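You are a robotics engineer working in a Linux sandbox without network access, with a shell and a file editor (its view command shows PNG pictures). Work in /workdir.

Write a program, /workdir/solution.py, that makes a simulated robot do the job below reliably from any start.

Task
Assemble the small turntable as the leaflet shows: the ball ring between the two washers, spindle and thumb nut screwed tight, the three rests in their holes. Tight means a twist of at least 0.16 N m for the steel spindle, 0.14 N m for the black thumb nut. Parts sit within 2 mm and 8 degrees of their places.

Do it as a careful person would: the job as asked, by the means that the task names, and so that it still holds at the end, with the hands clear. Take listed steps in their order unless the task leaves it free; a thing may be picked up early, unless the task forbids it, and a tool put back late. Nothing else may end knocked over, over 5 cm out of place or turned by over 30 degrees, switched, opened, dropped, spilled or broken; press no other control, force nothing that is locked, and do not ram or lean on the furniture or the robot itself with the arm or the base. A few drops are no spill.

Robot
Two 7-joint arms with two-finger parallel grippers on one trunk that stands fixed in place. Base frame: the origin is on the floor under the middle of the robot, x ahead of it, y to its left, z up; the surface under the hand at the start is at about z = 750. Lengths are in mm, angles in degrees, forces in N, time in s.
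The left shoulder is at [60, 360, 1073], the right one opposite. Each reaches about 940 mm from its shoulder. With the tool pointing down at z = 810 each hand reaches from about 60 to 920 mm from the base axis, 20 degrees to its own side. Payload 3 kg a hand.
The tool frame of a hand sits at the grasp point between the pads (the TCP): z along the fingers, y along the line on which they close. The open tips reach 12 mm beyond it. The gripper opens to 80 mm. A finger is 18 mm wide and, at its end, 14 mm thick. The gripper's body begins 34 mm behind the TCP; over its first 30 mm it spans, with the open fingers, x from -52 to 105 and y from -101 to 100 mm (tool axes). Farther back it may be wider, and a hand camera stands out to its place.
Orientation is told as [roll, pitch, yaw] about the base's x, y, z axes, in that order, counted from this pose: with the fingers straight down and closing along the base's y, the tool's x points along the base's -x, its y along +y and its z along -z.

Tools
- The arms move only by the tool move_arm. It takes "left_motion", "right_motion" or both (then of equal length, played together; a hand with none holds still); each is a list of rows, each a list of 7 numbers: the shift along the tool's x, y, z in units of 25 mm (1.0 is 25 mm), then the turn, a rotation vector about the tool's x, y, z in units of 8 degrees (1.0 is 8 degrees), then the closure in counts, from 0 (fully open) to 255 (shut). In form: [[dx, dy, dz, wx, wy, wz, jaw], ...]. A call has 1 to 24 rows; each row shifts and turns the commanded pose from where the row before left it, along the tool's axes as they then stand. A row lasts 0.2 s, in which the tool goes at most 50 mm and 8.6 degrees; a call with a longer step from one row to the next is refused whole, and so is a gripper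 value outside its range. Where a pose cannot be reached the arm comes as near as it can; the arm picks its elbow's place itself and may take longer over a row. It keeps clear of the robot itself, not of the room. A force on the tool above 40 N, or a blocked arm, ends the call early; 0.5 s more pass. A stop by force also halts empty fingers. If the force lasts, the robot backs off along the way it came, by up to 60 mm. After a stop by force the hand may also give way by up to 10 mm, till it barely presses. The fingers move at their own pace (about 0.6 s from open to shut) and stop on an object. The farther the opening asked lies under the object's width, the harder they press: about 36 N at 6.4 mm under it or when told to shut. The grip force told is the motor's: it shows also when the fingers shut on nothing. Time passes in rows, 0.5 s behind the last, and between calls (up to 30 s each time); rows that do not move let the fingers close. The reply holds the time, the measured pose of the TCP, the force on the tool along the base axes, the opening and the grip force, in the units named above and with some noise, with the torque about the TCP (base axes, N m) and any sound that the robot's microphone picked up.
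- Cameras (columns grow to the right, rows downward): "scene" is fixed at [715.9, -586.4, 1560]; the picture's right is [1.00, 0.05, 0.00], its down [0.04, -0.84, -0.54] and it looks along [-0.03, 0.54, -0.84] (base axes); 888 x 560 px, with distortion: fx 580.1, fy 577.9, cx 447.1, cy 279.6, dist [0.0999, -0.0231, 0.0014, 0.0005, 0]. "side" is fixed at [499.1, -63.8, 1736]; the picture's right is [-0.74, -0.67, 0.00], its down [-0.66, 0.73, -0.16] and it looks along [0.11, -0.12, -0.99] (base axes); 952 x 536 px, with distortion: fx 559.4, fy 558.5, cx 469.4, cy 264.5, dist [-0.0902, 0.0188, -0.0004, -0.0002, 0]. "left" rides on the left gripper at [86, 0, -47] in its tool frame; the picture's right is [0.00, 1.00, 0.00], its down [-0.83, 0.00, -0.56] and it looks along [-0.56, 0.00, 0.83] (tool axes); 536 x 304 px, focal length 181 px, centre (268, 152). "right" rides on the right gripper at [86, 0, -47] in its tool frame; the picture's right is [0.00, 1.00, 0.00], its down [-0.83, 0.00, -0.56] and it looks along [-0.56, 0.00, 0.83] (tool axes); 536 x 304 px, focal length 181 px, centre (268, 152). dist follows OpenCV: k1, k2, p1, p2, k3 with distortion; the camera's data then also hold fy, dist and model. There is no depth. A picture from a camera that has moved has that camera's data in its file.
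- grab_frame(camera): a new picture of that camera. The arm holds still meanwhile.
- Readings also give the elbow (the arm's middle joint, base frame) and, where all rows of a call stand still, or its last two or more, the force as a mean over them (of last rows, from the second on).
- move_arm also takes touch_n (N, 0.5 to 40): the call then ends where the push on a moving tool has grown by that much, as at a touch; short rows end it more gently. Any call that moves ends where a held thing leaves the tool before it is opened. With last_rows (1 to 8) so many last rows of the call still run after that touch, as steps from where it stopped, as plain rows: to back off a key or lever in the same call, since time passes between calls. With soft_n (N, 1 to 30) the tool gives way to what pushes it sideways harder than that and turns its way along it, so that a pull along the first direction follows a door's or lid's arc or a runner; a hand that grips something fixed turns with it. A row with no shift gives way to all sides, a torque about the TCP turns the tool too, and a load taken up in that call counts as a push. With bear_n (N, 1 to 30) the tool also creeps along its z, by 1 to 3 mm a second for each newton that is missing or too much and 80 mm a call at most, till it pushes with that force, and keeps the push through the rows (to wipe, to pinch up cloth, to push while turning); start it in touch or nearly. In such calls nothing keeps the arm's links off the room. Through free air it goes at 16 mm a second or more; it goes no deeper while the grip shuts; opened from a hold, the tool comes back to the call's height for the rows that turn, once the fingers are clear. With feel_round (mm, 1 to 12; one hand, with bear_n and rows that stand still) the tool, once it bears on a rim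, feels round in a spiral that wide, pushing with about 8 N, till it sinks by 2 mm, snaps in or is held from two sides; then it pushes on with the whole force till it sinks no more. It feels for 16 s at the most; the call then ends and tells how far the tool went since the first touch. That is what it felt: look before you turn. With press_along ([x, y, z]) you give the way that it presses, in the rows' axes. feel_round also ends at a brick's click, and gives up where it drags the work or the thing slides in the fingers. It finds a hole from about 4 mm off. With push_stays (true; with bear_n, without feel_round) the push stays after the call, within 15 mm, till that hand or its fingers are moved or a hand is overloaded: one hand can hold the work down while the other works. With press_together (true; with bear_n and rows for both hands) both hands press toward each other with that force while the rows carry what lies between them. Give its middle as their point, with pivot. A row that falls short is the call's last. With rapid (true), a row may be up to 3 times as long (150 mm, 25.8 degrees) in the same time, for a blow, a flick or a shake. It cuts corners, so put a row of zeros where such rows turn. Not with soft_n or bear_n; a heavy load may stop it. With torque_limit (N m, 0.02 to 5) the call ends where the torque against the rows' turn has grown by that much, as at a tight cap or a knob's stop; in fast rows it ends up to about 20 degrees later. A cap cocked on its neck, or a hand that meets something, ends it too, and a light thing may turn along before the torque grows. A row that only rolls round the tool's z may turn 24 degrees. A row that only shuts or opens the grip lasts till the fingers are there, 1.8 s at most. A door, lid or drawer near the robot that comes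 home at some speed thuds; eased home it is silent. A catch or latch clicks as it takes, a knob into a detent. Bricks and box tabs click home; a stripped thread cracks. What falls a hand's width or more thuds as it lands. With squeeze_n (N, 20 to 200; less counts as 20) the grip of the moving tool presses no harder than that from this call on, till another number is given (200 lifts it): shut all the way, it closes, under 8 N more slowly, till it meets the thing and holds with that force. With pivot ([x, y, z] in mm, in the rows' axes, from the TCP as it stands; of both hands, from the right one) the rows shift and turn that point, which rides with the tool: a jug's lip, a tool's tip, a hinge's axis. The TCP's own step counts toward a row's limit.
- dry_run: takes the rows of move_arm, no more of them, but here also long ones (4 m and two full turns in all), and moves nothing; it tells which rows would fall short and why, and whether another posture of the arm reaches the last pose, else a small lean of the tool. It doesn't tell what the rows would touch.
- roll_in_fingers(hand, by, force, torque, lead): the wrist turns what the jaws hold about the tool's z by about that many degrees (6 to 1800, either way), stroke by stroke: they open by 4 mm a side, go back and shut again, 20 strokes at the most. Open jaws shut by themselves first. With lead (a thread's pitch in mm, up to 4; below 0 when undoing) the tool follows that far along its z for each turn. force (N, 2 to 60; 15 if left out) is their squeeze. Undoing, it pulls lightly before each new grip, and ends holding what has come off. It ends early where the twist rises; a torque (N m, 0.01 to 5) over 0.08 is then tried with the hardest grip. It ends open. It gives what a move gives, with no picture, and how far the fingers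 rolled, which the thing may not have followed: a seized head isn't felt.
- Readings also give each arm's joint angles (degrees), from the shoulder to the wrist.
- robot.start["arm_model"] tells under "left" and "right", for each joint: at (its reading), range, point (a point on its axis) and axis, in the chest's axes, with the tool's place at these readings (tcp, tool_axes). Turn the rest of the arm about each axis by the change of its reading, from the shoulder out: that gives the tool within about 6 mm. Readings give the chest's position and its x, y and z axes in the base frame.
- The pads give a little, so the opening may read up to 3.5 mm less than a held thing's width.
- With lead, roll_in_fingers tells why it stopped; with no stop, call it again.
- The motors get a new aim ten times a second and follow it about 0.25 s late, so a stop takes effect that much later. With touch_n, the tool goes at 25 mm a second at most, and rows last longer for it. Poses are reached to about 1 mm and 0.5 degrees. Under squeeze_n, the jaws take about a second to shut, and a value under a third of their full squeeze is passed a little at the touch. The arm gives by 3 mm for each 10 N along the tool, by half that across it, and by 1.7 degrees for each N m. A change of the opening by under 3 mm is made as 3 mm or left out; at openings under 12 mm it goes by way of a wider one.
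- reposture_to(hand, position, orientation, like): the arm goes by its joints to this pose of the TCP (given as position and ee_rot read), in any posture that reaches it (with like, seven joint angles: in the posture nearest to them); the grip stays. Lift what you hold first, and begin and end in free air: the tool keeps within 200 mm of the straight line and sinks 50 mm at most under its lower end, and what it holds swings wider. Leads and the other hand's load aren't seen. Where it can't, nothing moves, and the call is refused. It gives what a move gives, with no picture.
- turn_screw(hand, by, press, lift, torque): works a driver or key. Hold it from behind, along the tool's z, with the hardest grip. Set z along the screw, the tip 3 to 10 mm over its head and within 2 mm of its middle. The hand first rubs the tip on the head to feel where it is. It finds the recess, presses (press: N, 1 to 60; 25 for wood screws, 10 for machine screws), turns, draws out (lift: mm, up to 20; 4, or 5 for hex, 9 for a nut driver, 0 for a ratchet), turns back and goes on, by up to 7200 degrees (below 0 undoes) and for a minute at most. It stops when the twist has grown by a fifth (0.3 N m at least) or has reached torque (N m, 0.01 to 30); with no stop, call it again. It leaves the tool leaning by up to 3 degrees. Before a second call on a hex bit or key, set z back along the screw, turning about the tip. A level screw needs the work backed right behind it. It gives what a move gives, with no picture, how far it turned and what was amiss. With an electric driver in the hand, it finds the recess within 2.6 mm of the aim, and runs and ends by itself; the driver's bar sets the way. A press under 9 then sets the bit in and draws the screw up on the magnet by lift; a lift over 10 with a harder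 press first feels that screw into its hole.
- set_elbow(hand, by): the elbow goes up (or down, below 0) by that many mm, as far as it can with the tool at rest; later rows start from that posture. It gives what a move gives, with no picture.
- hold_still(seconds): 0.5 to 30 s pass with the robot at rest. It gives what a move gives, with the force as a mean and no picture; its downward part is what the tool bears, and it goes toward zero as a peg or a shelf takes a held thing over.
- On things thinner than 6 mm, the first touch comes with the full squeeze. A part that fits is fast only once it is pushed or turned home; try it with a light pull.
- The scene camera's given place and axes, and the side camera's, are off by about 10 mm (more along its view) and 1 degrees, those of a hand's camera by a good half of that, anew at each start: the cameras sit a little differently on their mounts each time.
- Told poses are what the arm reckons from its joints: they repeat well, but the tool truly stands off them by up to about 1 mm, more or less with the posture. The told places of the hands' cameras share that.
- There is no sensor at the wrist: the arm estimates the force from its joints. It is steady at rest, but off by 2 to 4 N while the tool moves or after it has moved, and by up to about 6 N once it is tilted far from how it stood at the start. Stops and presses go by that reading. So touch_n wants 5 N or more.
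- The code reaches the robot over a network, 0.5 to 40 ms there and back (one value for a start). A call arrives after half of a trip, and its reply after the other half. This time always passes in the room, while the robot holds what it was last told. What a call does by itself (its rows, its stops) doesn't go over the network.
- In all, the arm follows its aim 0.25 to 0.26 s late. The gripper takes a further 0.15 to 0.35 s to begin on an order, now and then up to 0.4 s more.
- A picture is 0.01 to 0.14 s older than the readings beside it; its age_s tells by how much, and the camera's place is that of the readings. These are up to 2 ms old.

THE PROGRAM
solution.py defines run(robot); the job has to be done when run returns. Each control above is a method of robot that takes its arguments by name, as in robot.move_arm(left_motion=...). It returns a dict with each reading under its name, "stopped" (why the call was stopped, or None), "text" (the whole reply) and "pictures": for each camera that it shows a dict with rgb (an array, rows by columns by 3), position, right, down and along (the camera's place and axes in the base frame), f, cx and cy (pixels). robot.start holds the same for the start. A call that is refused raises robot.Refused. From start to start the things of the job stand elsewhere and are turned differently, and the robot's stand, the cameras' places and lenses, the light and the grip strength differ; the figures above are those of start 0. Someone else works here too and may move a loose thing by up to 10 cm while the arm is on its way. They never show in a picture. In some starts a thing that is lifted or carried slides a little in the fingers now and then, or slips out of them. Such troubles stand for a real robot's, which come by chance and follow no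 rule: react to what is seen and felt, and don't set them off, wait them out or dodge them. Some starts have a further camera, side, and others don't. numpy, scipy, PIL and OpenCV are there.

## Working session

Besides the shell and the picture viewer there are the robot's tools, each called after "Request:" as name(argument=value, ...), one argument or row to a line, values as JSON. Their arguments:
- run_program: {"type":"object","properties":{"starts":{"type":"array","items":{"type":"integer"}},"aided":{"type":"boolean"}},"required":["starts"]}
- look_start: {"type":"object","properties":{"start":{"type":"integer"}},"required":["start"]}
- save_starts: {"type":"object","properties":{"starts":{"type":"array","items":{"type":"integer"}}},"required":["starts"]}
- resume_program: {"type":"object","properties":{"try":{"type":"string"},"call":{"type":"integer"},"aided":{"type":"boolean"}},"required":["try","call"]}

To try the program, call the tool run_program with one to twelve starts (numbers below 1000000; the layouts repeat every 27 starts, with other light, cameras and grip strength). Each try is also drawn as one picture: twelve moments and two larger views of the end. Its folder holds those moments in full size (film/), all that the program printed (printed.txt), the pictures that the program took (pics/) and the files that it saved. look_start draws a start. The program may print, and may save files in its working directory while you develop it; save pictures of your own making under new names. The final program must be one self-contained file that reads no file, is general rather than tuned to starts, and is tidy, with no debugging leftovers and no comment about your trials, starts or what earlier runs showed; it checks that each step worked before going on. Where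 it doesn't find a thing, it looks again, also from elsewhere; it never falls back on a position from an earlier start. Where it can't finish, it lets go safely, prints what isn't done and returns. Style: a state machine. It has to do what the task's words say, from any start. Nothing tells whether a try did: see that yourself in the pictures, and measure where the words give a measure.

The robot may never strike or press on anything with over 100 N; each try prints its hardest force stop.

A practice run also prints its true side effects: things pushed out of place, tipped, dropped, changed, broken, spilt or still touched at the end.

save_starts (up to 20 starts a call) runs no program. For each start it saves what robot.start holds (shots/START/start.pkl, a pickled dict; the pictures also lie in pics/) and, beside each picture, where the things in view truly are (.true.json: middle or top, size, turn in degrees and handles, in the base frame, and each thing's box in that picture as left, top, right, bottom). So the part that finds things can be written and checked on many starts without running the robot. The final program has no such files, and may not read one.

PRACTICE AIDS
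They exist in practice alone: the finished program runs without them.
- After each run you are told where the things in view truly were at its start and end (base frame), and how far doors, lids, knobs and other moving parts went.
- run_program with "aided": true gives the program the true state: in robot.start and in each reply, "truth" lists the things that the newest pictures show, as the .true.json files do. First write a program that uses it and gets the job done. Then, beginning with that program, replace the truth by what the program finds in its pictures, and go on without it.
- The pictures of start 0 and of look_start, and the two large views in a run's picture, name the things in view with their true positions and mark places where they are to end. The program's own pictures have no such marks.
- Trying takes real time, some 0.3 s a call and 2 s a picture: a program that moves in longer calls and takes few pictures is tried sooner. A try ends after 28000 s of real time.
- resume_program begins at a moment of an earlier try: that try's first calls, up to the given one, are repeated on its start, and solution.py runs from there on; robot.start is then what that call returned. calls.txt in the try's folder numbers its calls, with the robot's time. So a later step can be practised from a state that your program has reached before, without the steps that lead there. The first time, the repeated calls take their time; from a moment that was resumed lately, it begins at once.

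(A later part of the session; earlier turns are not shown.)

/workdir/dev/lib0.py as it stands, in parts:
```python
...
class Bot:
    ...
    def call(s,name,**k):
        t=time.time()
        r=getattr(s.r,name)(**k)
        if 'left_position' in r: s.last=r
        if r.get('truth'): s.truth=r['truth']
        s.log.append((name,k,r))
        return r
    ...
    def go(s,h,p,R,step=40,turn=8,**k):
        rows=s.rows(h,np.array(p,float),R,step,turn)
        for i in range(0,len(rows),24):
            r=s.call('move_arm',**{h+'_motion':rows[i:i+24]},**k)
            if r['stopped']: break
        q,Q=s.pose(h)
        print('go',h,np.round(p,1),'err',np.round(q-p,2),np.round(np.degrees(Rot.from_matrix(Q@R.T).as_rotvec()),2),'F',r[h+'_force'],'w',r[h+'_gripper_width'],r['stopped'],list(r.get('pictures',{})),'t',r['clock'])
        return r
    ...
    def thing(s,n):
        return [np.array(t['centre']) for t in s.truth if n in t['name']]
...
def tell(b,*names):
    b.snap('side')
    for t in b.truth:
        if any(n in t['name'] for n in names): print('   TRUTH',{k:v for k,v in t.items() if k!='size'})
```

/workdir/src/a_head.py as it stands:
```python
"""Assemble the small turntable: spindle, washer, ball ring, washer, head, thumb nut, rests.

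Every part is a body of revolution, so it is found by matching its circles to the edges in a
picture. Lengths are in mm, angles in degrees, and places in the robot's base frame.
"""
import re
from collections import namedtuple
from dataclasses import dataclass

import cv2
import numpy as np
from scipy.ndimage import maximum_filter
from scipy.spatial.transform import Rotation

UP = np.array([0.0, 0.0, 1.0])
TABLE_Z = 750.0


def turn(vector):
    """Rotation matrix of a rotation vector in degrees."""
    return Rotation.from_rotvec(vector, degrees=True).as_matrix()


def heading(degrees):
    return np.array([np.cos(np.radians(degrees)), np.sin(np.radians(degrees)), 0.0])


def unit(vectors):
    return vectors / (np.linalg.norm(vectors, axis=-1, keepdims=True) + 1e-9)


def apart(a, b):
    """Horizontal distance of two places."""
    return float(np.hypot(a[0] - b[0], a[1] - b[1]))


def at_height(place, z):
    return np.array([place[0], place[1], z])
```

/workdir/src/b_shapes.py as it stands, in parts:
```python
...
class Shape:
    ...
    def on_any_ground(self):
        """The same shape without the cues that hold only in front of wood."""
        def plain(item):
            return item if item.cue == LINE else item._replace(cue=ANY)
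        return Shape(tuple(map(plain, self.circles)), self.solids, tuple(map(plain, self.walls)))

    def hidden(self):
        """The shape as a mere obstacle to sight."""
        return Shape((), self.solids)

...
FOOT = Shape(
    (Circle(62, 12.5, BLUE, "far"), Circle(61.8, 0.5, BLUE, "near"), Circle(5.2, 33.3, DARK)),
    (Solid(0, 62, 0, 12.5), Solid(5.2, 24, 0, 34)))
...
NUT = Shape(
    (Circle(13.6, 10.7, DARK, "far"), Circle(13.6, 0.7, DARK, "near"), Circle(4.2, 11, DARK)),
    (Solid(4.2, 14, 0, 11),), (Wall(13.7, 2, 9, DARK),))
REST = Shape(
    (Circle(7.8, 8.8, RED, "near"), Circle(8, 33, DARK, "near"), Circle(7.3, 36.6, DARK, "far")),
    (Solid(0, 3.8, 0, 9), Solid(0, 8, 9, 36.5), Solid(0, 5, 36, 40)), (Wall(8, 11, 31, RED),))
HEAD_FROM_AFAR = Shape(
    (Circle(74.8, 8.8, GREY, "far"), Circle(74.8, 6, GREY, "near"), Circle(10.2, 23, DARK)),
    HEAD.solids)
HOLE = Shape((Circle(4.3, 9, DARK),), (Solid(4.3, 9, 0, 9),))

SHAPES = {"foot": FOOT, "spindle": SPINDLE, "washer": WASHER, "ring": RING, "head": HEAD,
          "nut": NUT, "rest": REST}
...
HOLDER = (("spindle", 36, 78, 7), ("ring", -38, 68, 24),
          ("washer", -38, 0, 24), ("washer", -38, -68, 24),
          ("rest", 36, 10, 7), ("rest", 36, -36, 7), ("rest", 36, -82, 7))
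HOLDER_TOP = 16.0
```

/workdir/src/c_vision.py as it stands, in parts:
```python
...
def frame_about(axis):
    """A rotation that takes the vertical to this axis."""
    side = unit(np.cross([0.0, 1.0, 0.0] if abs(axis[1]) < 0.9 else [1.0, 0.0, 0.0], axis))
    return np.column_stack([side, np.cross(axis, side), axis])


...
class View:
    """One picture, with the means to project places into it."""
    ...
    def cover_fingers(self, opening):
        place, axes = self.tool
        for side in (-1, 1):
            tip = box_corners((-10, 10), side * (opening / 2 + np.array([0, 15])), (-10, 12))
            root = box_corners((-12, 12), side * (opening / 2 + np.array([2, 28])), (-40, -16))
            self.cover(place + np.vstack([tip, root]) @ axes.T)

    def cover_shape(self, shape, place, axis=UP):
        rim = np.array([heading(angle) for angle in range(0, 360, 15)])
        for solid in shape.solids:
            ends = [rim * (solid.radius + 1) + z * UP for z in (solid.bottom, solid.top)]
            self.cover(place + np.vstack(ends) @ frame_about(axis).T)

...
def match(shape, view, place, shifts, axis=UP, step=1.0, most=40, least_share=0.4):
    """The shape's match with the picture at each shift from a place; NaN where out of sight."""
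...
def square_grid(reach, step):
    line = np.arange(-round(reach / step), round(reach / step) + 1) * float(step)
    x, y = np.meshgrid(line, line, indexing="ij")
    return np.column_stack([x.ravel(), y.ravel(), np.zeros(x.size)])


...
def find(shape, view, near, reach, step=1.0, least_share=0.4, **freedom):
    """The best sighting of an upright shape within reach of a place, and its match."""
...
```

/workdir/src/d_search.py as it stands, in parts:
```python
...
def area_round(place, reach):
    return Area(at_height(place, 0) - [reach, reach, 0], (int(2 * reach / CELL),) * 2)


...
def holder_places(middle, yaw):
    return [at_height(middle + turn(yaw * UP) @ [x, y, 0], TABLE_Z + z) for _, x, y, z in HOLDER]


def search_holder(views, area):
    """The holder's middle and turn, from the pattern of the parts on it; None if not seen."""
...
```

```bash
cd /workdir; cat > src/e_hand.py <<'EOF'
# --------------------------------------------------------------------------- moving a hand

# A pose of the tool: its yaw about the vertical, and its lean about the line on which the
# fingers close. With a lean above zero the fingers point forward, away from the camera.
Pose = namedtuple("Pose", "place yaw lean")

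TOOL_DOWN = np.diag([-1.0, 1.0, -1.0])
FULL_OPENING = 80.0
ROW_SHIFT, ROW_TURN, MOST_ROWS = 25.0, 8.0, 24
WRIST_BEHIND, WRIST_ASIDE, WRIST_REACH = 207.0, 88.0, 706.0


class Blocked(Exception):
    """A move through what should be free air did not arrive."""


def tool_axes(yaw, lean):
    return turn(yaw * UP) @ turn([0, -lean, 0]) @ TOOL_DOWN


def raised(pose, by):
    return pose._replace(place=pose.place + by * UP)


def nearest_angle(angle, to):
    return to + (angle - to + 180) % 360 - 180


class Hand:
    """One arm with its gripper and camera. Both hands share one dict of the newest readings."""

    def __init__(self, robot, side, readings):
        self.robot, self.side, self.readings = robot, side, readings
        self.sense = 1 if side == "right" else -1
        self.shoulder = (np.array(readings["chest position"])
                         + robot.start["arm_model"][side]["point"][0])
        self.mount = np.zeros(6)
        self.jaw = 255 * (1 - min(self.width, FULL_OPENING) / FULL_OPENING)

    @property
    def place(self):
        return np.array(self.readings[f"{self.side}_position"], float)

    @property
    def axes(self):
        angles = self.readings[f"{self.side}_ee_rot"]
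        return Rotation.from_euler("xyz", angles, degrees=True).as_matrix() @ TOOL_DOWN

    @property
    def width(self):
        return float(self.readings[f"{self.side}_gripper_width"])

    @property
    def pose(self):
        """The present pose; the last joint tells how far round the yaw has gone."""
        axes = self.axes
        yaw = bearing(axes[:, 1]) - 90
        wound = self.azimuth(self.place) - self.sense * self.readings[f"{self.side}_joint angles"][6]
        lean = np.degrees(np.arctan2(axes[:, 2] @ heading(yaw), -axes[2, 2]))
        return Pose(self.place, nearest_angle(yaw, wound), lean)

    def azimuth(self, place):
        return bearing(place - self.shoulder)

    def within_turn(self, pose):
        """The same pose with its yaw counted as the last joint has to go; None past its ends."""
        middle = self.azimuth(pose.place) + 45 * self.sense
        yaw = nearest_angle(pose.yaw, middle)
        return pose._replace(yaw=yaw) if abs(yaw - middle) <= 150 else None

    def spare_reach(self, pose):
        along = tool_axes(pose.yaw, pose.lean)[:, 2]
        flange = pose.place - WRIST_BEHIND * along - self.shoulder
        wrist = flange - WRIST_ASIDE * unit(flange - (flange @ along) * along)
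        return WRIST_REACH - float(np.linalg.norm(wrist))

    def drawn_in(self, pose):
        """The pose, moved toward the shoulder till it is within reach."""
        while self.spare_reach(pose) < 0:
            pose = pose._replace(place=pose.place - 5 * heading(self.azimuth(pose.place)))
        return pose

    def command(self, name, **arguments):
        reply = getattr(self.robot, name)(**arguments)
        self.readings.update(reply)
        return reply

    def play(self, rows, **options):
        """Run rows of shift and turn; tell whether all of them ran."""
        rows = [[*map(float, row), self.jaw] for row in rows]
        for first in range(0, len(rows), MOST_ROWS):
            motion = {f"{self.side}_motion": rows[first:first + MOST_ROWS]}
            if self.command("move_arm", **motion, **options)["stopped"]:
                return False
        return True

    def rows_to(self, goal, shares):
        start, place, axes, rows = self.pose, self.place, self.axes, []
        for share in shares:
            step = Pose(*(a + share * (b - a) for a, b in zip(start, goal)))
            next_axes = tool_axes(step.yaw, step.lean)
            swing = Rotation.from_matrix(axes.T @ next_axes).as_rotvec(degrees=True)
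            rows.append([*((step.place - place) @ axes / ROW_SHIFT), *(swing / ROW_TURN)])
            place, axes = step.place, next_axes
        return rows

    def move(self, goal, stride=45.0):
        """Go straight to a pose, easing in and out, and come to rest."""
        start = self.pose
        swing = np.hypot(goal.yaw - start.yaw, goal.lean - start.lean)
        count = 1 + int(1.3 * max(np.linalg.norm(goal.place - start.place) / stride, swing / 7.5))
        even = np.arange(1, count + 1) / count
        shares = even - 0.25 * np.sin(2 * np.pi * even) / (2 * np.pi)
        arrived = self.play(self.rows_to(goal, shares) + [[0] * 6] * 2)
        if not arrived or np.linalg.norm(self.place - goal.place) > 15:
            raise Blocked(f"the {self.side} hand did not get to {np.round(goal.place)}")

    def move_exactly(self, goal, within=0.35):
        for _ in range(4):
            self.move(goal)
            if apart(self.place, goal.place) <= within:
                break

    def feel_to(self, goal, force, stride=5.0):
        """Go toward a pose till the tool meets so much force; tell by how much it stays above."""
        count = 1 + int(np.linalg.norm(goal.place - self.place) / stride)
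        self.play(self.rows_to(goal, np.arange(1, count + 1) / count), touch_n=force)
        return float(self.place[2] - goal.place[2])

    def rise_to(self, z, stride=45.0):
        if z > self.place[2] + 1:
            self.move(raised(self.pose, z - self.place[2]), stride)

    def set_opening(self, opening):
        self.jaw = float(255 * (1 - opening / FULL_OPENING))
        self.play([[0] * 6])

    def view_of(self, picture):
        view = View(picture, (self.place, self.axes), self.mount)
        view.cover_fingers(self.width)
        return view

    def look(self):
        return self.view_of(self.robot.grab_frame(camera=self.side)["pictures"][self.side])


EOF
cat > src/f_plan.py <<'EOF'
# --------------------------------------------------------------------------- choosing poses

PALM = (((-34, 34), (-102, 102), (-130, -35)), ((30, 108), (-27, 27), (-130, -38)),
        ((-53, -30), (-45, 45), (-130, -34)))
LEAST_GAP, AMPLE_GAP = 1.5, 15.0


def hand_boxes(opening):
    """The palm, camera and fingers as boxes in the tool's axes: box, axis, low and high end."""
    boxes = list(PALM)
    for side in (-1, 1):
        for half, thick, z in ((9, 14, (-10, 12)), (11, 27, (-35, -10))):
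            boxes.append(((-half, half), sorted(side * (opening / 2 + np.array([0, thick]))), z))
    return np.array(boxes, float)


def surface(shape, place, axis=UP, spacing=6.0):
    """Points on a shape's walls and top faces."""
    rings = []
    for solid in shape.solids:
        heights = np.linspace(solid.bottom, solid.top, 2 + int((solid.top - solid.bottom) / spacing))
        circles = [(solid.radius, z) for z in heights]
        circles += [(r, solid.top) for r in np.arange(solid.radius - spacing, solid.bore, -spacing)]
        for radius, z in circles:
            angles = np.linspace(0, 2 * np.pi, 8 + int(2 * np.pi * radius / spacing), endpoint=False)
            rings.append(np.column_stack([radius * np.cos(angles), radius * np.sin(angles),
                                          np.full(len(angles), z)]))
    return place + np.vstack(rings) @ frame_about(axis).T


def gaps(pose, opening, points):
    """How far each of the hand's boxes stays from these points and from the table."""
    axes, boxes = tool_axes(pose.yaw, pose.lean), hand_boxes(opening)
    local = (points - pose.place) @ axes
    outside = np.maximum(boxes[:, None, :, 0] - local, local - boxes[:, None, :, 1])
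    nearest = np.linalg.norm(np.maximum(outside, 0), axis=2).min(1, initial=np.inf)
    lowest = (boxes * axes[2][:, None]).min(2).sum(1)
    return np.minimum(nearest, pose.place[2] + lowest - TABLE_Z)


def hang(pose, opening):
    """How far the hand's lowest point lies under the TCP."""
    upward = tool_axes(pose.yaw, pose.lean)[2]
    return -float((hand_boxes(opening) * upward[:, None]).min(2).sum(1).min())


def poses_round(spot, offset, turns, opening, points, most_lift):
    """Poses that bring an offset in the tool's axes to a spot, each with its cost in crowding.

    A pose that does not clear the points is lifted a little, or else left out."""
    points = points[np.linalg.norm(points - spot, axis=1) < 200]
    found = []
    for yaw, lean in turns:
        pose = Pose(spot - tool_axes(yaw, lean) @ offset, yaw, lean)
        for lift in np.arange(0, most_lift + 0.1, 1.0):
            room = gaps(raised(pose, lift), opening, points)
            if room.min() >= LEAST_GAP:
                crowding = np.sum(np.maximum(1 - room / AMPLE_GAP, 0) ** 2)
                found.append((raised(pose, lift), 10 * crowding + lift))
                break
    return found


def easiest(hand, rated_poses):
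    """The pose that this hand takes most easily, and its cost; (None, inf) if it takes none."""
    best = (None, np.inf)
    for pose, cost in rated_poses:
        pose = hand.within_turn(pose)
        if pose is None:
            continue
        spare = min(hand.spare_reach(pose), hand.spare_reach(raised(pose, 100)))
        cost += abs(pose.yaw - hand.azimuth(pose.place)) / 60 + max(0.0, 15 - spare) / 5
        if spare >= 0 and cost < best[1]:
            best = (pose, cost)
    return best


EOF
python - <<'EOF'
p='/workdir/src/a_head.py';s=open(p).read()
s=s.replace('''def unit(''','''def bearing(vector):
    return float(np.degrees(np.arctan2(vector[1], vector[0])))


def unit(''')
s=s.replace("from dataclasses import dataclass\n","from dataclasses import dataclass, field\nfrom enum import Enum, auto\n").replace("from collections import namedtuple","from collections import Counter, namedtuple")
open(p,'w').write(s)
EOF
cat > src/g_job.py <<'EOF'
# --------------------------------------------------------------------------- the job

# A step: the heights over the table of the part's lower end, where it first meets its
# counterpart and where it ends.
Step = namedtuple("Step", "kind mouth seat")
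STEPS = (Step("spindle", 34, 25), Step("washer", 93.5, 46), Step("ring", 93.5, 50),
         Step("washer", 93.5, 56), Step("head", 93.5, 60), Step("nut", 93.5, 83.5),
         Step("rest", 69, 60), Step("rest", 69, 60), Step("rest", 69, 60))

# A grip: the part's width, the height on it that the pads take, and how far beyond the TCP.
Grip = namedtuple("Grip", "width height depth")
GRIPS = {"spindle": Grip(20, 46, 0), "washer": Grip(40, 2, 8), "ring": Grip(40, 3, 8),
         "head": Grip(42, 17, 6), "nut": Grip(28, 7, 7), "rest": Grip(16, 27, 5)}
PLAY = 16.0

PITCH = {"spindle": 1.5, "nut": 1.25}
TORQUE = {"spindle": 0.26, "nut": 0.23}
HOLE_CIRCLE = 50.0
YAWS = range(0, 360, 15)
LEANS = (0, 8, -8, 15, -15, 22, -22, 30, -30)


class State(Enum):
    SURVEY = auto()
    PLAN = auto()
    CALIBRATE = auto()
    APPROACH = auto()
    SEARCH = auto()
    GRASP = auto()
    ALIGN = auto()
    SEAT = auto()
    SCREW = auto()
    INSPECT = auto()
    FINISH = auto()
    GIVE_UP = auto()
    END = auto()


@dataclass(eq=False)
class Part:
    """A loose part: the middle of its lower end and its axis."""

    kind: str
    place: np.ndarray
    axis: np.ndarray = field(default_factory=UP.copy)


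Held = namedtuple("Held", "offset axis")


class Job:
    def __init__(self, robot):
        self.robot = robot
        readings = dict(robot.start)
        self.hands = [Hand(robot, side, readings) for side in ("right", "left")]
        self.hand = None
        self.foot = None
        self.holder = None
        self.loose = []
        self.done = 0
        self.part = None
        self.pick = None
        self.held = None
        self.goal = None
        self.head_turn = 0.0
        self.filled = []
        self.hole = None
        self.visits = Counter()
        self.trouble = ""

    def run(self):
        handlers = {State.SURVEY: self.survey, State.PLAN: self.plan,
                    State.CALIBRATE: self.calibrate, State.APPROACH: self.approach,
                    State.SEARCH: self.search, State.GRASP: self.grasp, State.ALIGN: self.align,
                    State.SEAT: self.seat, State.SCREW: self.screw, State.INSPECT: self.inspect,
                    State.FINISH: self.finish, State.GIVE_UP: self.give_up}
        state = State.SURVEY
        while state is not State.END:
            self.visits[self.done, state] += 1
            if self.visits[self.done, state] > 4:
                state = self.fail(f"{state.name.lower()} was tried too often")
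            dev_state(self, state)  # DEV
            state = handlers[state]()

    def fail(self, trouble):
        self.trouble = trouble
        return State.GIVE_UP

    # ---- what is known

    @property
    def step(self):
        return STEPS[self.done]

    def stack(self, count=None):
        """The shape of the foot with the parts that are on it, but for the rests."""
        steps = [step for step in STEPS[:self.done if count is None else count] if step.kind != "rest"]
        headed = any(step.kind == "head" for step in steps)
        shape = FOOT.hidden() if headed else FOOT
        for step in steps:
            part = SHAPES[step.kind].on_any_ground() if step.kind == "head" else SHAPES[step.kind].hidden()
            shape += part.raised(step.seat)
        return shape

    def hole_place(self, hole, turned=None):
        angle = (self.head_turn if turned is None else turned) + 120 * hole
        return self.foot + HOLE_CIRCLE * heading(angle) + STEPS[-1].seat * UP

    def target(self):
        """Where the lower end of this step's part is to end."""
        if self.step.kind == "rest":
            return self.hole_place(self.hole)
        return self.foot + self.step.seat * UP

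    def obstacles(self, without=None):
        points = [surface(self.stack(), self.foot)]
        points += [surface(REST, self.hole_place(hole)) for hole in self.filled]
        points += [surface(SHAPES[part.kind], part.place, part.axis)
                   for part in self.loose if part is not without]
        if self.holder:
            middle, yaw = self.holder
            top = square_grid(108, 6)
            top = top[abs(top[:, 0]) <= 68] + HOLDER_TOP * UP
            points.append(middle + top @ turn(yaw * UP).T)
        return np.vstack(points)

    # ---- moves

    def engage(self, hand):
        """Make this the working hand, and park the other one."""
        if hand is self.hand:
            return
        self.hand = hand
        self.park(next(other for other in self.hands if other is not hand))

    def park(self, hand):
        home = hand.shoulder + [390, -60 * hand.sense, 0]
        hand.rise_to(1000)
        hand.move(Pose(at_height(home, 1070), 0, 0))

    def travel(self, goal):
        """Go to a pose over everything that stands on the table."""
        hand = self.hand
        start = hand.pose
        below = max(hang(start, FULL_OPENING), hang(goal, FULL_OPENING))
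        if self.held:
            below = max(below, np.linalg.norm(self.held.offset))
        clear = max(self.obstacles()[:, 2].max(), TABLE_Z + 75) + below + 18
        hand.rise_to(clear)
        hand.move(raised(goal, max(clear - goal.place[2], 0)))
        if clear > goal.place[2] or np.linalg.norm(hand.place - goal.place) > 2:
            hand.move(goal)

    def view_from(self, spot, swing, back, aside, z):
        """Look at a spot from so far back and aside, with the hand swung round by so much."""
        hand = self.hand
        yaw = hand.azimuth(spot) + swing * hand.sense
        place = at_height(spot, z) - back * heading(yaw) + aside * heading(yaw + 90)
        self.travel(hand.drawn_in(Pose(place, yaw, 0)))
        return hand.look()

    def see_stack(self, view, reach=20, count=None):
        sighting, score = find(self.stack(count), view, self.foot, reach, 1.5, least_share=0.2)
        dev_note("stack", sighting.place - self.foot, sighting.quality, score)  # DEV
        if sighting.quality < 0.5 or score < 0.4:
            return False
        self.foot = sighting.place
        return True

    def see_holes(self, view):
        """Find how the head is turned, by its open holes and by the rests in the others."""
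        angles = np.arange(0, 360, 2)
        here = np.zeros((1, 3))
        places = [self.hole_place(0, self.head_turn + angle) for angle in angles]
        empty = np.nan_to_num([match(HOLE, view, p, here)[0] for p in places], nan=0.3)
        taken = np.nan_to_num([match(REST, view, p, here)[0] for p in places], nan=0.3) if self.filled else empty
        total = sum(np.roll(taken if hole in self.filled else empty, -60 * hole) for hole in range(3))
        best = angles[np.argmax(total + 0.1 * np.cos(np.radians(angles)))]
        dev_note("holes", best, total.max(), np.sort(total)[-30])  # DEV
        self.head_turn += best

    # ---- states

    def survey(self):
        pictures = self.robot.start["pictures"]
        views = [hand.view_of(pictures[hand.side]) for hand in self.hands]
        views += [View(pictures[name]) for name in ("scene", "side") if name in pictures]
        self.foot = search(FOOT, views, WORKSPACE, TABLE_Z)[0][1]
        self.engage(min(self.hands, key=lambda hand: apart(hand.shoulder, self.foot) - 100 * hand.sense))
        self.calibrate()
        views += [self.view_from(self.foot, swing, 170, 0, 1000) for swing in (-30, 30)]
        area = area_round(self.foot, 450)
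        self.holder = search_holder(views, area)
        self.loose = [Part(kind, place) for (kind, *_), place in zip(HOLDER, holder_places(*self.holder))]
        for kind, shape in (("head", HEAD_FROM_AFAR), ("nut", NUT)):
            taken = [(self.foot, 75)] + [(part.place, SHAPES[part.kind].radius + 12) for part in self.loose]
            self.loose.append(Part(kind, search(shape, views, area, TABLE_Z, taken)[0][1]))
        return State.PLAN

    def calibrate(self):
        shape, views, places = self.stack(), [], []
        z = max(shape.height, 75) + TABLE_Z + 45
        for swing, aside in ((-70, 40), (10, -50), (90, 50), (170, -30)):
            view = self.view_from(self.foot, swing, 35, aside, z)
            sighting, score = find(shape, view, places[-1] if places else self.foot, 50, 2)
            dev_note("cal", sighting.place, sighting.quality, score)  # DEV
            views.append(view)
            places.append(sighting.place)
        self.foot, share = calibrate(self.hand.mount, shape, views, places)
        dev_note("mount", self.hand.mount, self.foot, share)  # DEV
        return State.PLAN

    def place_poses(self, offset, lean):
        """Rated poses that hold a part with this offset at its target."""
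        step = self.step
        spot = self.target() + (step.mouth - step.seat if step.kind in PITCH else 0) * UP
        return poses_round(spot, offset, [(yaw, lean) for yaw in YAWS], GRIPS[step.kind].width + PLAY,
                           self.obstacles(self.part), 8)

    def plan(self):
        if self.done == len(STEPS):
            return State.FINISH
        kind = self.step.kind
        grip = GRIPS[kind]
        self.part = part = next(part for part in self.loose if part.kind == kind)
        if kind == "rest":
            free = [hole for hole in range(3) if hole not in self.filled]
            self.hole = max(free, key=lambda hole: apart(self.hole_place(hole), self.hands[0].shoulder))
        points, options = self.obstacles(), []
        for lean in LEANS:
            picks = poses_round(part.place + grip.height * part.axis, grip.depth * UP,
                                [(yaw, lean) for yaw in YAWS], grip.width + PLAY, points, 4)
            offset = grip.depth * UP - grip.height * tool_axes(0, lean)[2]
            places = self.place_poses(offset, lean)
            for hand in self.hands:
                pick, cost = easiest(hand, picks)
                cost += easiest(hand, places)[1] + abs(lean) / 2 + 4 * (hand is not self.hand)
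                options.append((cost, hand, pick))
            if min(option[0] for option in options) < abs(lean) / 2:
                break
        cost, hand, self.pick = min(options, key=lambda option: option[0])
        dev_note("plan", hand.side, self.pick, cost)  # DEV
        if cost == np.inf:
            return self.fail(f"no hand can take the {kind} to its place")
        self.engage(hand)
        return State.APPROACH if hand.mount.any() else State.CALIBRATE

    def approach(self):
        part, hand = self.part, self.hand
        self.travel(raised(self.pick, 50))
        hand.set_opening(GRIPS[part.kind].width + PLAY)
        sighting, score = find(SHAPES[part.kind], hand.look(), part.place, 20)
        shift = sighting.place - part.place
        dev_note("part", shift, sighting.quality, score)  # DEV
        if sighting.quality < 0.5 or score < 0.45:
            return State.SEARCH
        part.place = sighting.place
        self.pick = self.pick._replace(place=self.pick.place + shift)
        return State.GRASP if np.linalg.norm(shift) < 8 else State.PLAN

    def search(self):
        part = self.part
        views = [self.view_from(part.place, swing, 80, 0, 960) for swing in (-40, 40)]
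        taken = [(self.foot, 70)] + [(other.place, SHAPES[other.kind].radius + 5)
                                     for other in self.loose if other is not part]
        shape = HEAD_FROM_AFAR if part.kind == "head" else SHAPES[part.kind]
        found = search(shape, views, area_round(part.place, 150), part.place[2], taken)
        dev_note("search", found[:4])  # DEV
        if not found or found[0][0] < 0.6:
            return self.fail(f"the {part.kind} is not to be found")
        part.place = found[0][1]
        return State.PLAN

    def grasp(self):
        part, hand, grip = self.part, self.hand, GRIPS[self.part.kind]
        hand.move(raised(self.pick, 25))
        short = hand.feel_to(self.pick, 8)
        if short > 2:
            return State.APPROACH
        hand.move_exactly(self.pick, 0.6)
        hand.set_opening(0)
        dev_note("grasp", short, hand.place - self.pick.place, hand.width)  # DEV
        if not -4 < hand.width - grip.width < 2:
            hand.set_opening(grip.width + PLAY)
            return State.APPROACH
        self.held = Held((part.place - hand.place) @ hand.axes * [1, 0, 1], unit(part.axis @ hand.axes * [1, 0, 1]))
        self.see_held(hand.look())  # DEV
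        hand.move(raised(hand.pose, 15), stride=6)
        return State.ALIGN

    def see_held(self, view):
        hand, shape = self.hand, SHAPES[self.part.kind].on_any_ground()
        place, axis = hand.place + hand.axes @ self.held.offset, hand.axes @ self.held.axis
        sighting = fit(shape, view, place, axis, (5, 0.5, 5), (0.5, 5), hand.axes)
        dev_note("held", (sighting.place - place) @ hand.axes, np.degrees((sighting.axis - axis) @ hand.axes), sighting.quality)  # DEV
        view.cover_shape(shape, place, axis)

    def align(self):
        hand, step = self.hand, self.step
        lean = np.degrees(np.arctan2(-self.held.axis[0], -self.held.axis[2]))
        self.goal, _ = easiest(hand, self.place_poses(self.held.offset, lean))
        if self.goal is None:
            return self.fail(f"the {step.kind} cannot be brought to its place")
        planned = self.target()
        axes = tool_axes(self.goal.yaw, lean)
        hover = self.goal._replace(place=at_height(planned, TABLE_Z + step.mouth + 30) - axes @ self.held.offset)
        if step.kind == "head":
            hover = hand.drawn_in(hover._replace(place=hover.place + 60 * UP + 70 * heading(hover.yaw)))
        self.travel(hover)
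        if hand.width < GRIPS[step.kind].width - 5:
            return self.fail("dropped")
        view = hand.look()
        self.see_held(view)
        for hole in self.filled:
            view.cover_shape(REST, self.hole_place(hole))
        if not self.see_stack(view):
            return self.fail("stack lost")
        spot = self.target()
        if step.kind == "rest":
            self.see_holes(view)
            sighting = fit(HOLE, view, self.target())
            dev_note("hole", sighting.place - self.target(), sighting.quality, apart(sighting.place, self.foot))  # DEV
            spot = sighting.place
        self.goal = self.goal._replace(place=self.goal.place + spot - planned)
        self.entry = self.goal._replace(place=at_height(spot, TABLE_Z + step.mouth + 4) - axes @ self.held.offset)
        return State.SEAT

    def seat(self):
        hand, step = self.hand, self.step
        if step.kind == "head":
            hand.move(raised(self.entry, 20))
        hand.move_exactly(self.entry)
        dev_note("entry", hand.place - self.entry.place)  # DEV
        beyond = 0 if step.kind in ("washer", "ring") else 3
        short = hand.feel_to(raised(self.goal, -beyond), 8, 3) - beyond
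        dev_note("seat", short, hand.place - self.goal.place, hand.readings[f"{hand.side}_force"], hand.readings["stopped"])  # DEV
        if short > 2:
            return State.ALIGN
        if step.kind not in PITCH or abs(self.goal.lean) > 3:
            hand.set_opening(GRIPS[step.kind].width + PLAY)
        self.held = None
        return State.SCREW if step.kind in PITCH else State.INSPECT

    def screw(self):
        hand, kind = self.hand, self.step.kind
        grip = GRIPS[kind]
        if hand.jaw < 255:
            spot = self.foot + (self.step.mouth + grip.height) * UP
            poses = poses_round(spot, grip.depth * UP, [(yaw, 0) for yaw in YAWS], grip.width + PLAY, self.obstacles(self.part), 2)
            pose, _ = easiest(hand, poses)
            self.travel(raised(pose, 40))
            hand.look()
            hand.move(raised(pose, 25))
            hand.feel_to(pose, 8)
            hand.move_exactly(pose)
        for _ in range(5):
            text = hand.command("roll_in_fingers", hand=hand.side, by=1800, force=15, torque=TORQUE[kind], lead=PITCH[kind])["text"]
            dev_roll(self, text)  # DEV
            if "twist" in text or "too hard" in text:
                break
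        hand.set_opening(grip.width + PLAY)
        return State.INSPECT

    def inspect(self):
        step = self.step
        self.hand.rise_to(TABLE_Z + 100 + 20, 20)
        view = self.view_from(self.foot, 0, 40, 0, TABLE_Z + 135)
        count = self.done + 1
        self.see_stack(view, count=count)
        if step.kind in ("head", "nut", "rest"):
            if step.kind == "rest":
                self.filled.append(self.hole)
            self.see_holes(view)
        shape = SHAPES[step.kind].on_any_ground() + self.stack().hidden().raised(-step.seat)
        sighting = fit(shape, view, self.target(), shift=(1, 1, 5), tilt=5)
        dev_note("inspect", sighting.place - self.target(), np.degrees(sighting.axis[:2]), sighting.quality)  # DEV
        self.loose.remove(self.part)
        self.done += 1
        return State.PLAN

    def finish(self):
        self.park(self.hand)
        print("The turntable is assembled.")
        return State.END

    def give_up(self):
        print(f"Not finished: {self.trouble}. Still to fit:", ", ".join(step.kind for step in STEPS[self.done:]))
        return State.END


def run(robot):
    Job(robot).run()
EOF
sed -i 's/HOLE = Shape((Circle(4.3, 9, DARK),)/HOLE = Shape((Circle(4.3, 9, ANY),)/' src/b_shapes.py
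cat > dev/tap.py <<'EOF'


import pickle, traceback, time as _time
np.set_printoptions(precision=2, suppress=True, linewidth=200)
class Tap:
    def __init__(s, robot):
        s.r = robot; s.start = robot.start; s.Refused = robot.Refused; s.log = []; s.truth = robot.start.get('truth')
    def __getattr__(s, name):
        def f(**k):
            r = getattr(s.r, name)(**k)
            if r.get('truth'): s.truth = r['truth']
            s.log.append((name, k, r)); return r
        return f
TAP = None; OUT = []
def _fmt(a):
    if isinstance(a, (float, np.floating)): return f'{a:.2f}'
    if isinstance(a, (tuple, list)): return '(' + ' '.join(map(_fmt, a)) + ')'
    return str(a)
def dev_note(*a): OUT.append('    ' + ' '.join(map(_fmt, a)))
def dev_truth(kinds):
    return ' '.join(f"{t['name'].split()[-1]}{[int(v) for v in t['centre']]}t{t.get('tilt')}" for t in (TAP.truth or []) if t['name'].split()[-1] in kinds)
def dev_state(job, state):
    k = STEPS[job.done].kind if job.done < 9 else '-'
    OUT.append(f"#{len(TAP.log)} t{job.hands[0].readings['clock']:.0f} {job.done} {k} {state.name} " + (dev_truth([k, 'foot']) if state.name in ('PLAN', 'GRASP', 'SEAT', 'SEARCH', 'GIVE_UP') else ''))
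def dev_roll(job, text):
    dev_note('roll', job.hand.place, job.hand.pose.yaw, [l for l in text.split('\n') if 'roll' in l or 'stop' in l or 'sound' in l or 'hear' in l])
_run = run
def run(robot):
    global TAP
    TAP = Tap(robot); OUT.clear()
    try: _run(TAP)
    except Exception: OUT.append(traceback.format_exc()); print(OUT[-1][-600:])
    finally:
        if not getattr(robot, 'replay', 0):
            open('notes.txt', 'w').write('\n'.join(OUT) + '\n')
            pickle.dump((robot.start, TAP.log), open('log.pkl', 'wb'))
EOF
cat > dev/build.py <<'EOF'
import sys,glob
s='\n\n\n'.join(open(f).read().strip('\n') for f in sorted(glob.glob('/workdir/src/[a-z]_*.py')))+'\n'
if 'final' in sys.argv: s=''.join(l for l in s.splitlines(True) if not l.rstrip().endswith('# DEV'))
else: s+=open('/workdir/dev/tap.py').read()
compile(s,'solution.py','exec'); open('/workdir/solution.py','w').write(s); print(len(s.splitlines()),'lines')
EOF
python dev/build.py
```

```text
1154 lines
```

Request:
run_program(
  starts=[3],
  aided=true,
)

```text
start 3: the program ran to its end; ended at 77 s after 46 calls; force stops 0; side effects: bw spindle is still touched; picture: runs/011_start3/film.png
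truly, at the start (base frame, mm): iron turntable foot middle [535.0, 29.0, 767.0], turned -20.0 degrees; steel washer middle [659.0, -72.0, 776.0], turned -80.0 degrees; brass ball ring middle [793.0, -48.0, 777.0], turned -80.0 degrees; steel washer middle [726.0, -60.0, 776.0], turned -80.0 degrees; turntable head middle [586.0, 228.0, 761.0], turned -42.0 degrees; red pot rest middle [749.0, -131.0, 777.0], turned -80.0 degrees; red pot rest middle [703.0, -139.0, 777.0], turned -80.0 degrees; red pot rest middle [658.0, -147.0, 777.0], turned -80.0 degrees; steel spindle middle [816.0, -119.0, 791.0], turned 100.0 degrees; black thumb nut middle [408.0, 69.0, 755.0], turned 58.0 degrees; small turntable leaflet middle [846.0, 301.0, 883.0], turned -46.0 degrees
truly, at the end (base frame, mm): iron turntable foot middle [533.0, 28.0, 792.0], turned -17.0 degrees; steel washer middle [659.0, -72.0, 776.0], turned -80.0 degrees; brass ball ring middle [793.0, -48.0, 777.0], turned -80.0 degrees; steel washer middle [726.0, -60.0, 776.0], turned -80.0 degrees; turntable head middle [586.0, 228.0, 761.0], turned -42.0 degrees; red pot rest middle [749.0, -131.0, 777.0], turned -80.0 degrees; red pot rest middle [703.0, -139.0, 777.0], turned -80.0 degrees; red pot rest middle [658.0, -147.0, 777.0], turned -80.0 degrees; steel spindle middle [533.0, 28.0, 843.0], turned 146.0 degrees; black thumb nut middle [408.0, 69.0, 755.0], turned 58.0 degrees; parts holder middle [732.0, -97.0, 763.0], turned -80.0 degrees; small turntable leaflet middle [846.0, 301.0, 883.0], turned -46.0 degrees
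Not finished: stack lost. Still to fit: spindle, washer, ring, washer, head, nut, rest, rest, rest
```

```bash
cd /workdir; cat runs/011_start3/notes.txt; tail -12 runs/011_start3/calls.txt | cut -c1-200
```

```text
35 65.0 s move_arm
36 66.1 s move_arm
37 66.2 s grab_frame
38 67.3 s move_arm
39 68.5 s move_arm
40 69.6 s move_arm
41 70.7 s move_arm
42 71.9 s move_arm
43 74.0 s move_arm
44 75.9 s move_arm
45 77.0 s move_arm
46 77.0 s grab_framecat: runs/011_start3/notes.txt: No such file or directory
```

```bash
cd /workdir; ls -la runs/011_start3/ runs/; cat runs/011_start3/printed.txt; cat runs/011_start3/calls.txt | tr '\n' ';'
```

```text
runs/:
total 48
drwxr-xr-x 12 agent agent 4096 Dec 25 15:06 .
drwxr-xr-x  9 agent agent 4096 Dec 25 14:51 ..
drwxr-xr-x  4 agent agent 4096 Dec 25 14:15 003_start1
drwxr-xr-x  4 agent agent 4096 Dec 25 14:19 004_start1
drwxr-xr-x  4 agent agent 4096 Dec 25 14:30 005_start1
drwxr-xr-x  4 agent agent 4096 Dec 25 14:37 006_start1
drwxr-xr-x  4 agent agent 4096 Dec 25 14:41 007_start1
drwxr-xr-x  4 agent agent 4096 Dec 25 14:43 008_start0
drwxr-xr-x  4 agent agent 4096 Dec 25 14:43 008_start1
drwxr-xr-x  4 agent agent 4096 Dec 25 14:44 009_start1
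drwxr-xr-x  4 agent agent 4096 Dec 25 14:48 010_start2
drwxr-xr-x  4 agent agent 4096 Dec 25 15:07 011_start3

runs/011_start3/:
total 1712
drwxr-xr-x  4 agent agent    4096 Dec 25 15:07 .
drwxr-xr-x 12 agent agent    4096 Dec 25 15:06 ..
-rw-r--r--  1 agent agent     884 Jan  1  1970 calls.txt
drwxr-xr-x  2 agent agent    4096 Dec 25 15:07 film
-rw-r--r--  1 agent agent 1675111 Jan  1  1970 film.png
drwxr-xr-x  2 agent agent    4096 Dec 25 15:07 pics
-rw-r--r--  1 agent agent      99 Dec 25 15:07 printed.txt
-rw-r--r--  1 agent agent   50941 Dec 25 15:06 solution.py
Not finished: stack lost. Still to fit: spindle, washer, ring, washer, head, nut, rest, rest, rest
1 3.7 s move_arm;2 7.0 s move_arm;3 7.1 s grab_frame;4 10.8 s move_arm;5 10.9 s grab_frame;6 14.6 s move_arm;7 14.7 s grab_frame;8 18.4 s move_arm;9 18.5 s grab_frame;10 23.9 s move_arm;11 27.0 s move_arm;12 27.0 s grab_frame;13 30.2 s move_arm;14 30.2 s grab_frame;15 41.5 s move_arm;16 42.6 s move_arm;17 44.4 s move_arm;18 44.4 s grab_frame;19 45.6 s move_arm;20 47.1 s move_arm;21 48.2 s move_arm;22 49.4 s move_arm;23 49.4 s grab_frame;24 51.2 s move_arm;25 52.7 s move_arm;26 55.6 s move_arm;27 56.8 s move_arm;28 56.8 s grab_frame;29 58.0 s move_arm;30 59.1 s move_arm;31 60.2 s move_arm;32 61.3 s move_arm;33 62.5 s move_arm;34 63.9 s move_arm;35 65.0 s move_arm;36 66.1 s move_arm;37 66.2 s grab_frame;38 67.3 s move_arm;39 68.5 s move_arm;40 69.6 s move_arm;41 70.7 s move_arm;42 71.9 s move_arm;43 74.0 s move_arm;44 75.9 s move_arm;45 77.0 s move_arm;46 77.0 s grab_frame;
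```

```bash
cd /workdir; sed -i "s/if not getattr(robot, 'replay', 0):/if type(robot).__name__ != 'Replay':/" dev/tap.py; python dev/build.py
```

```text
1154 lines
```

Request:
run_program(
  starts=[3],
  aided=true,
)

```text
start 3: the program ran to its end; ended at 294 s after 93 calls; force stops 0; side effects: bw cage is still touched; picture: runs/012_start3/film.png
truly, at the start (base frame, mm): iron turntable foot middle [535.0, 29.0, 767.0], turned -20.0 degrees; steel washer middle [659.0, -72.0, 776.0], turned -80.0 degrees; brass ball ring middle [793.0, -48.0, 777.0], turned -80.0 degrees; steel washer middle [726.0, -60.0, 776.0], turned -80.0 degrees; turntable head middle [586.0, 228.0, 761.0], turned -42.0 degrees; red pot rest middle [749.0, -131.0, 777.0], turned -80.0 degrees; red pot rest middle [703.0, -139.0, 777.0], turned -80.0 degrees; red pot rest middle [658.0, -147.0, 777.0], turned -80.0 degrees; steel spindle middle [816.0, -119.0, 791.0], turned 100.0 degrees; black thumb nut middle [408.0, 69.0, 755.0], turned 58.0 degrees; small turntable leaflet middle [846.0, 301.0, 883.0], turned -46.0 degrees
truly, at the end (base frame, mm): iron turntable foot middle [534.0, 29.0, 767.0], turned -21.0 degrees; steel washer middle [659.0, -72.0, 776.0], turned -80.0 degrees; brass ball ring middle [534.0, 29.0, 832.0], turned -52.0 degrees; steel washer middle [534.0, 29.0, 798.0], turned -83.0 degrees; turntable head middle [586.0, 228.0, 761.0], turned -42.0 degrees; red pot rest middle [749.0, -131.0, 777.0], turned -80.0 degrees; red pot rest middle [703.0, -139.0, 777.0], turned -80.0 degrees; red pot rest middle [658.0, -147.0, 777.0], turned -80.0 degrees; steel spindle middle [534.0, 29.0, 809.0], turned -115.0 degrees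; black thumb nut middle [408.0, 69.0, 755.0], turned 58.0 degrees; parts holder middle [732.0, -97.0, 763.0], turned -80.0 degrees; small turntable leaflet middle [846.0, 301.0, 883.0], turned -46.0 degrees
Not finished: align was tried too often. Still to fit: ring, washer, head, nut, rest, rest, rest
```

```bash
cd /workdir; cat runs/012_start3/notes.txt
```

```text
#0 t0 0 spindle SURVEY 
    cal [528.66  24.19 750.  ] 0.48 0.58
    cal [540.55  21.79 750.  ] 0.52 0.60
    cal [540.76  31.33 750.  ] 0.47 0.61
    cal [531.1   38.69 750.  ] 0.43 0.57
    mount [ 1.93  6.76 -3.22 -0.12 -0.05 -0.63] [534.62  29.09 750.  ] 0.99
#14 t30 0 spindle PLAN foot[535, 29, 767]t0 spindle[816, -119, 791]t0
    plan right ([ 812.29 -120.26  803.  ] 0.00 0) 11.59
#14 t30 0 spindle APPROACH 
    part [ 2.65  1.39 -0.  ] 0.91 0.83
#18 t44 0 spindle GRASP foot[535, 29, 767]t0 spindle[816, -119, 791]t0
    grasp -0.30 [-0.24  0.07  1.  ] 19.50
    held [ 1.22  0.29 -1.89] [1.85 0.08 0.02] 0.82
#24 t51 0 spindle ALIGN 
    held [ 1.2   0.32 -1.58] [1.44 0.09 0.01] 0.78
    stack [-0.09 -0.02 -0.  ] 0.88 0.74
#28 t57 0 spindle SEAT foot[535, 29, 767]t0 spindle[535, 30, 848]t0
    entry [-0.26  0.2   0.6 ]
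    seat -0.40 [-0.46 -0.3  -0.4 ] (0.10 -1.50 -4.00) stopped in row 3 (right hand): the force on the tool changed by as much as was asked; the commanded pose now lies on the row's line, as far along as the tool got
#31 t60 0 spindle SCREW 
    roll [534.5  29.2 826.9] -95.70 (fingers rolled: 1040.0)
    roll [534.3  28.8 824.2] -96.90 (fingers rolled: 900.0)
    roll [534.9  28.7 824.4] -1.40 (fingers rolled: 111.0 stopped: the twist at the wrist rose to the torque asked for)
#35 t216 0 spindle INSPECT 
    stack [-0.47 -0.18 -0.  ] 1.00 0.70
    inspect [-0.27 -0.2   0.3 ] [-0.26 -0.22] 0.92
#38 t220 1 washer PLAN foot[534, 29, 767]t0 washer[659, -72, 776]t0 washer[726, -60, 776]t0
    plan right ([723.67 -59.38 784.  ] 45.00 0) 24.01
#38 t220 1 washer APPROACH 
    part [ 1.23 -0.85  0.  ] 0.96 0.90
#42 t225 1 washer GRASP foot[534, 29, 767]t0 washer[659, -72, 776]t0 washer[726, -60, 776]t0
    grasp 0.30 [ 0.1  -0.07  0.1 ] 38.70
    held [0.34 0.18 0.16] [0.49 0.41 0.  ] 0.87
#49 t234 1 washer ALIGN 
    held [ 1.16  0.08 -0.25] [0.23 0.29 0.  ] 0.85
    stack [ 0.1   0.15 -0.  ] 0.97 0.70
#52 t238 1 washer SEAT foot[534, 29, 767]t0 washer[659, -72, 776]t0 washer[534, 29, 876]t1
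    entry [0.03 0.16 0.2 ]
    seat -0.30 [-0.17 -0.04 -0.3 ] (-0.30 -2.40 -1.80) None
#55 t244 1 washer INSPECT 
    stack [-0.11  0.07 -0.  ] 1.00 0.69
    inspect [ 0.02 -0.11  0.11] [-1.54 -0.77] 0.89
#59 t248 2 ring PLAN foot[534, 29, 767]t0 ring[793, -48, 777]t0
    plan right ([789.76 -49.03 784.92] 15.00 8) 22.33
#59 t248 2 ring APPROACH 
    part [ 1.14  0.93 -0.  ] 0.82 0.70
#63 t253 2 ring GRASP foot[534, 29, 767]t0 ring[793, -48, 777]t0
    grasp -0.12 [-0.2  -0.   -0.42] 39.00
    held [-1.65  0.1   1.63] [ 1.24 -0.05 -0.16] 0.98
#69 t261 2 ring ALIGN 
    held [-1.63  0.03  1.61] [ 1.3  -0.05 -0.17] 0.92
    stack [-0.19  0.06 -0.  ] 0.98 0.69
#72 t265 2 ring SEAT foot[534, 29, 767]t0 ring[534, 30, 876]t0
    entry [ 0.17 -0.03 -0.6 ]
    seat 2.20 [-0.43 -0.53  2.2 ] (-1.10 -1.80 1.00) stopped in row 16 (right hand): the force on the tool changed by as much as was asked; the commanded pose now lies on the row's line, as far along as the tool got
#74 t270 2 ring ALIGN 
    held [-1.14 -0.11  0.11] [-1.12  0.09  0.17] 0.54
    stack [ 0.35 -0.26 -0.  ] 0.90 0.68
#77 t272 2 ring SEAT foot[534, 29, 767]t0 ring[534, 30, 877]t7
    entry [-0.58  0.43 -0.2 ]
    seat 2.50 [-0.48 -0.07  2.5 ] (-2.80 -2.40 4.70) None
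#82 t281 2 ring ALIGN 
    held [-1.22  0.07  1.16] [-4.43 -0.02  0.8 ] 0.75
    stack [ 0.06  0.14 -0.  ] 1.00 0.67
#85 t283 2 ring SEAT foot[534, 29, 767]t0 ring[534, 29, 876]t6
    entry [0.16 0.09 0.1 ]
    seat 27.00 [-0.44 -0.41 27.  ] (0.60 -0.90 0.70) stopped in row 9 (right hand): the force on the tool changed by as much as was asked; the commanded pose now lies on the row's line, as far along as the tool got
#87 t287 2 ring ALIGN 
    held [-3.69 -0.01  2.11] [ 1.02  0.01 -0.13] 0.38
    stack [-0.09 -0.04 -0.  ] 0.97 0.68
#90 t289 2 ring SEAT foot[534, 29, 767]t0 ring[534, 29, 877]t11
    entry [ 0.15  0.13 -0.1 ]
    seat 28.60 [ 0.15  0.23 28.6 ] (-0.70 -1.50 -1.30) stopped in row 9 (right hand): the force on the tool changed by as much as was asked; the commanded pose now lies on the row's line, as far along as the tool got
#93 t294 2 ring GIVE_UP foot[534, 29, 767]t0 ring[534, 29, 832]t17
```

```bash
cd /workdir; cat > dev/ex8.py <<'EOF'
def run(robot):
    b=Bot(robot); h='right'; b.jaw[h]=255
    b.call('hold_still',seconds=.5)
    p,R=b.pose(h); C=np.array([534.9,29.1]); print(p)
    for off in [4,3,2.5,2,1.5,1,0]:
        q=C+[0,off]
        b.go(h,[*q,835],R); b.call('hold_still',seconds=.5); b.go(h,[*q,835],R)
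        r=b.go(h,[*q,826],R,step=3,touch_n=8)
        r=b.call('hold_still',seconds=.5); print('RES',off,r['right_position'],r['right_mean force'],r['text'][-150:] if 'sound' in r['text'] else '')
        b.go(h,b.pose(h)[0]+[0,0,12],R,step=4); r=b.call('hold_still',seconds=.5); print('RES   up',r['right_mean force']); tell(b,'foot','spindle')
        if b.thing('foot')[0][2]>769: break
EOF
cat dev/lib0.py dev/ex8.py > solution.py
```

```text
(no output)
```

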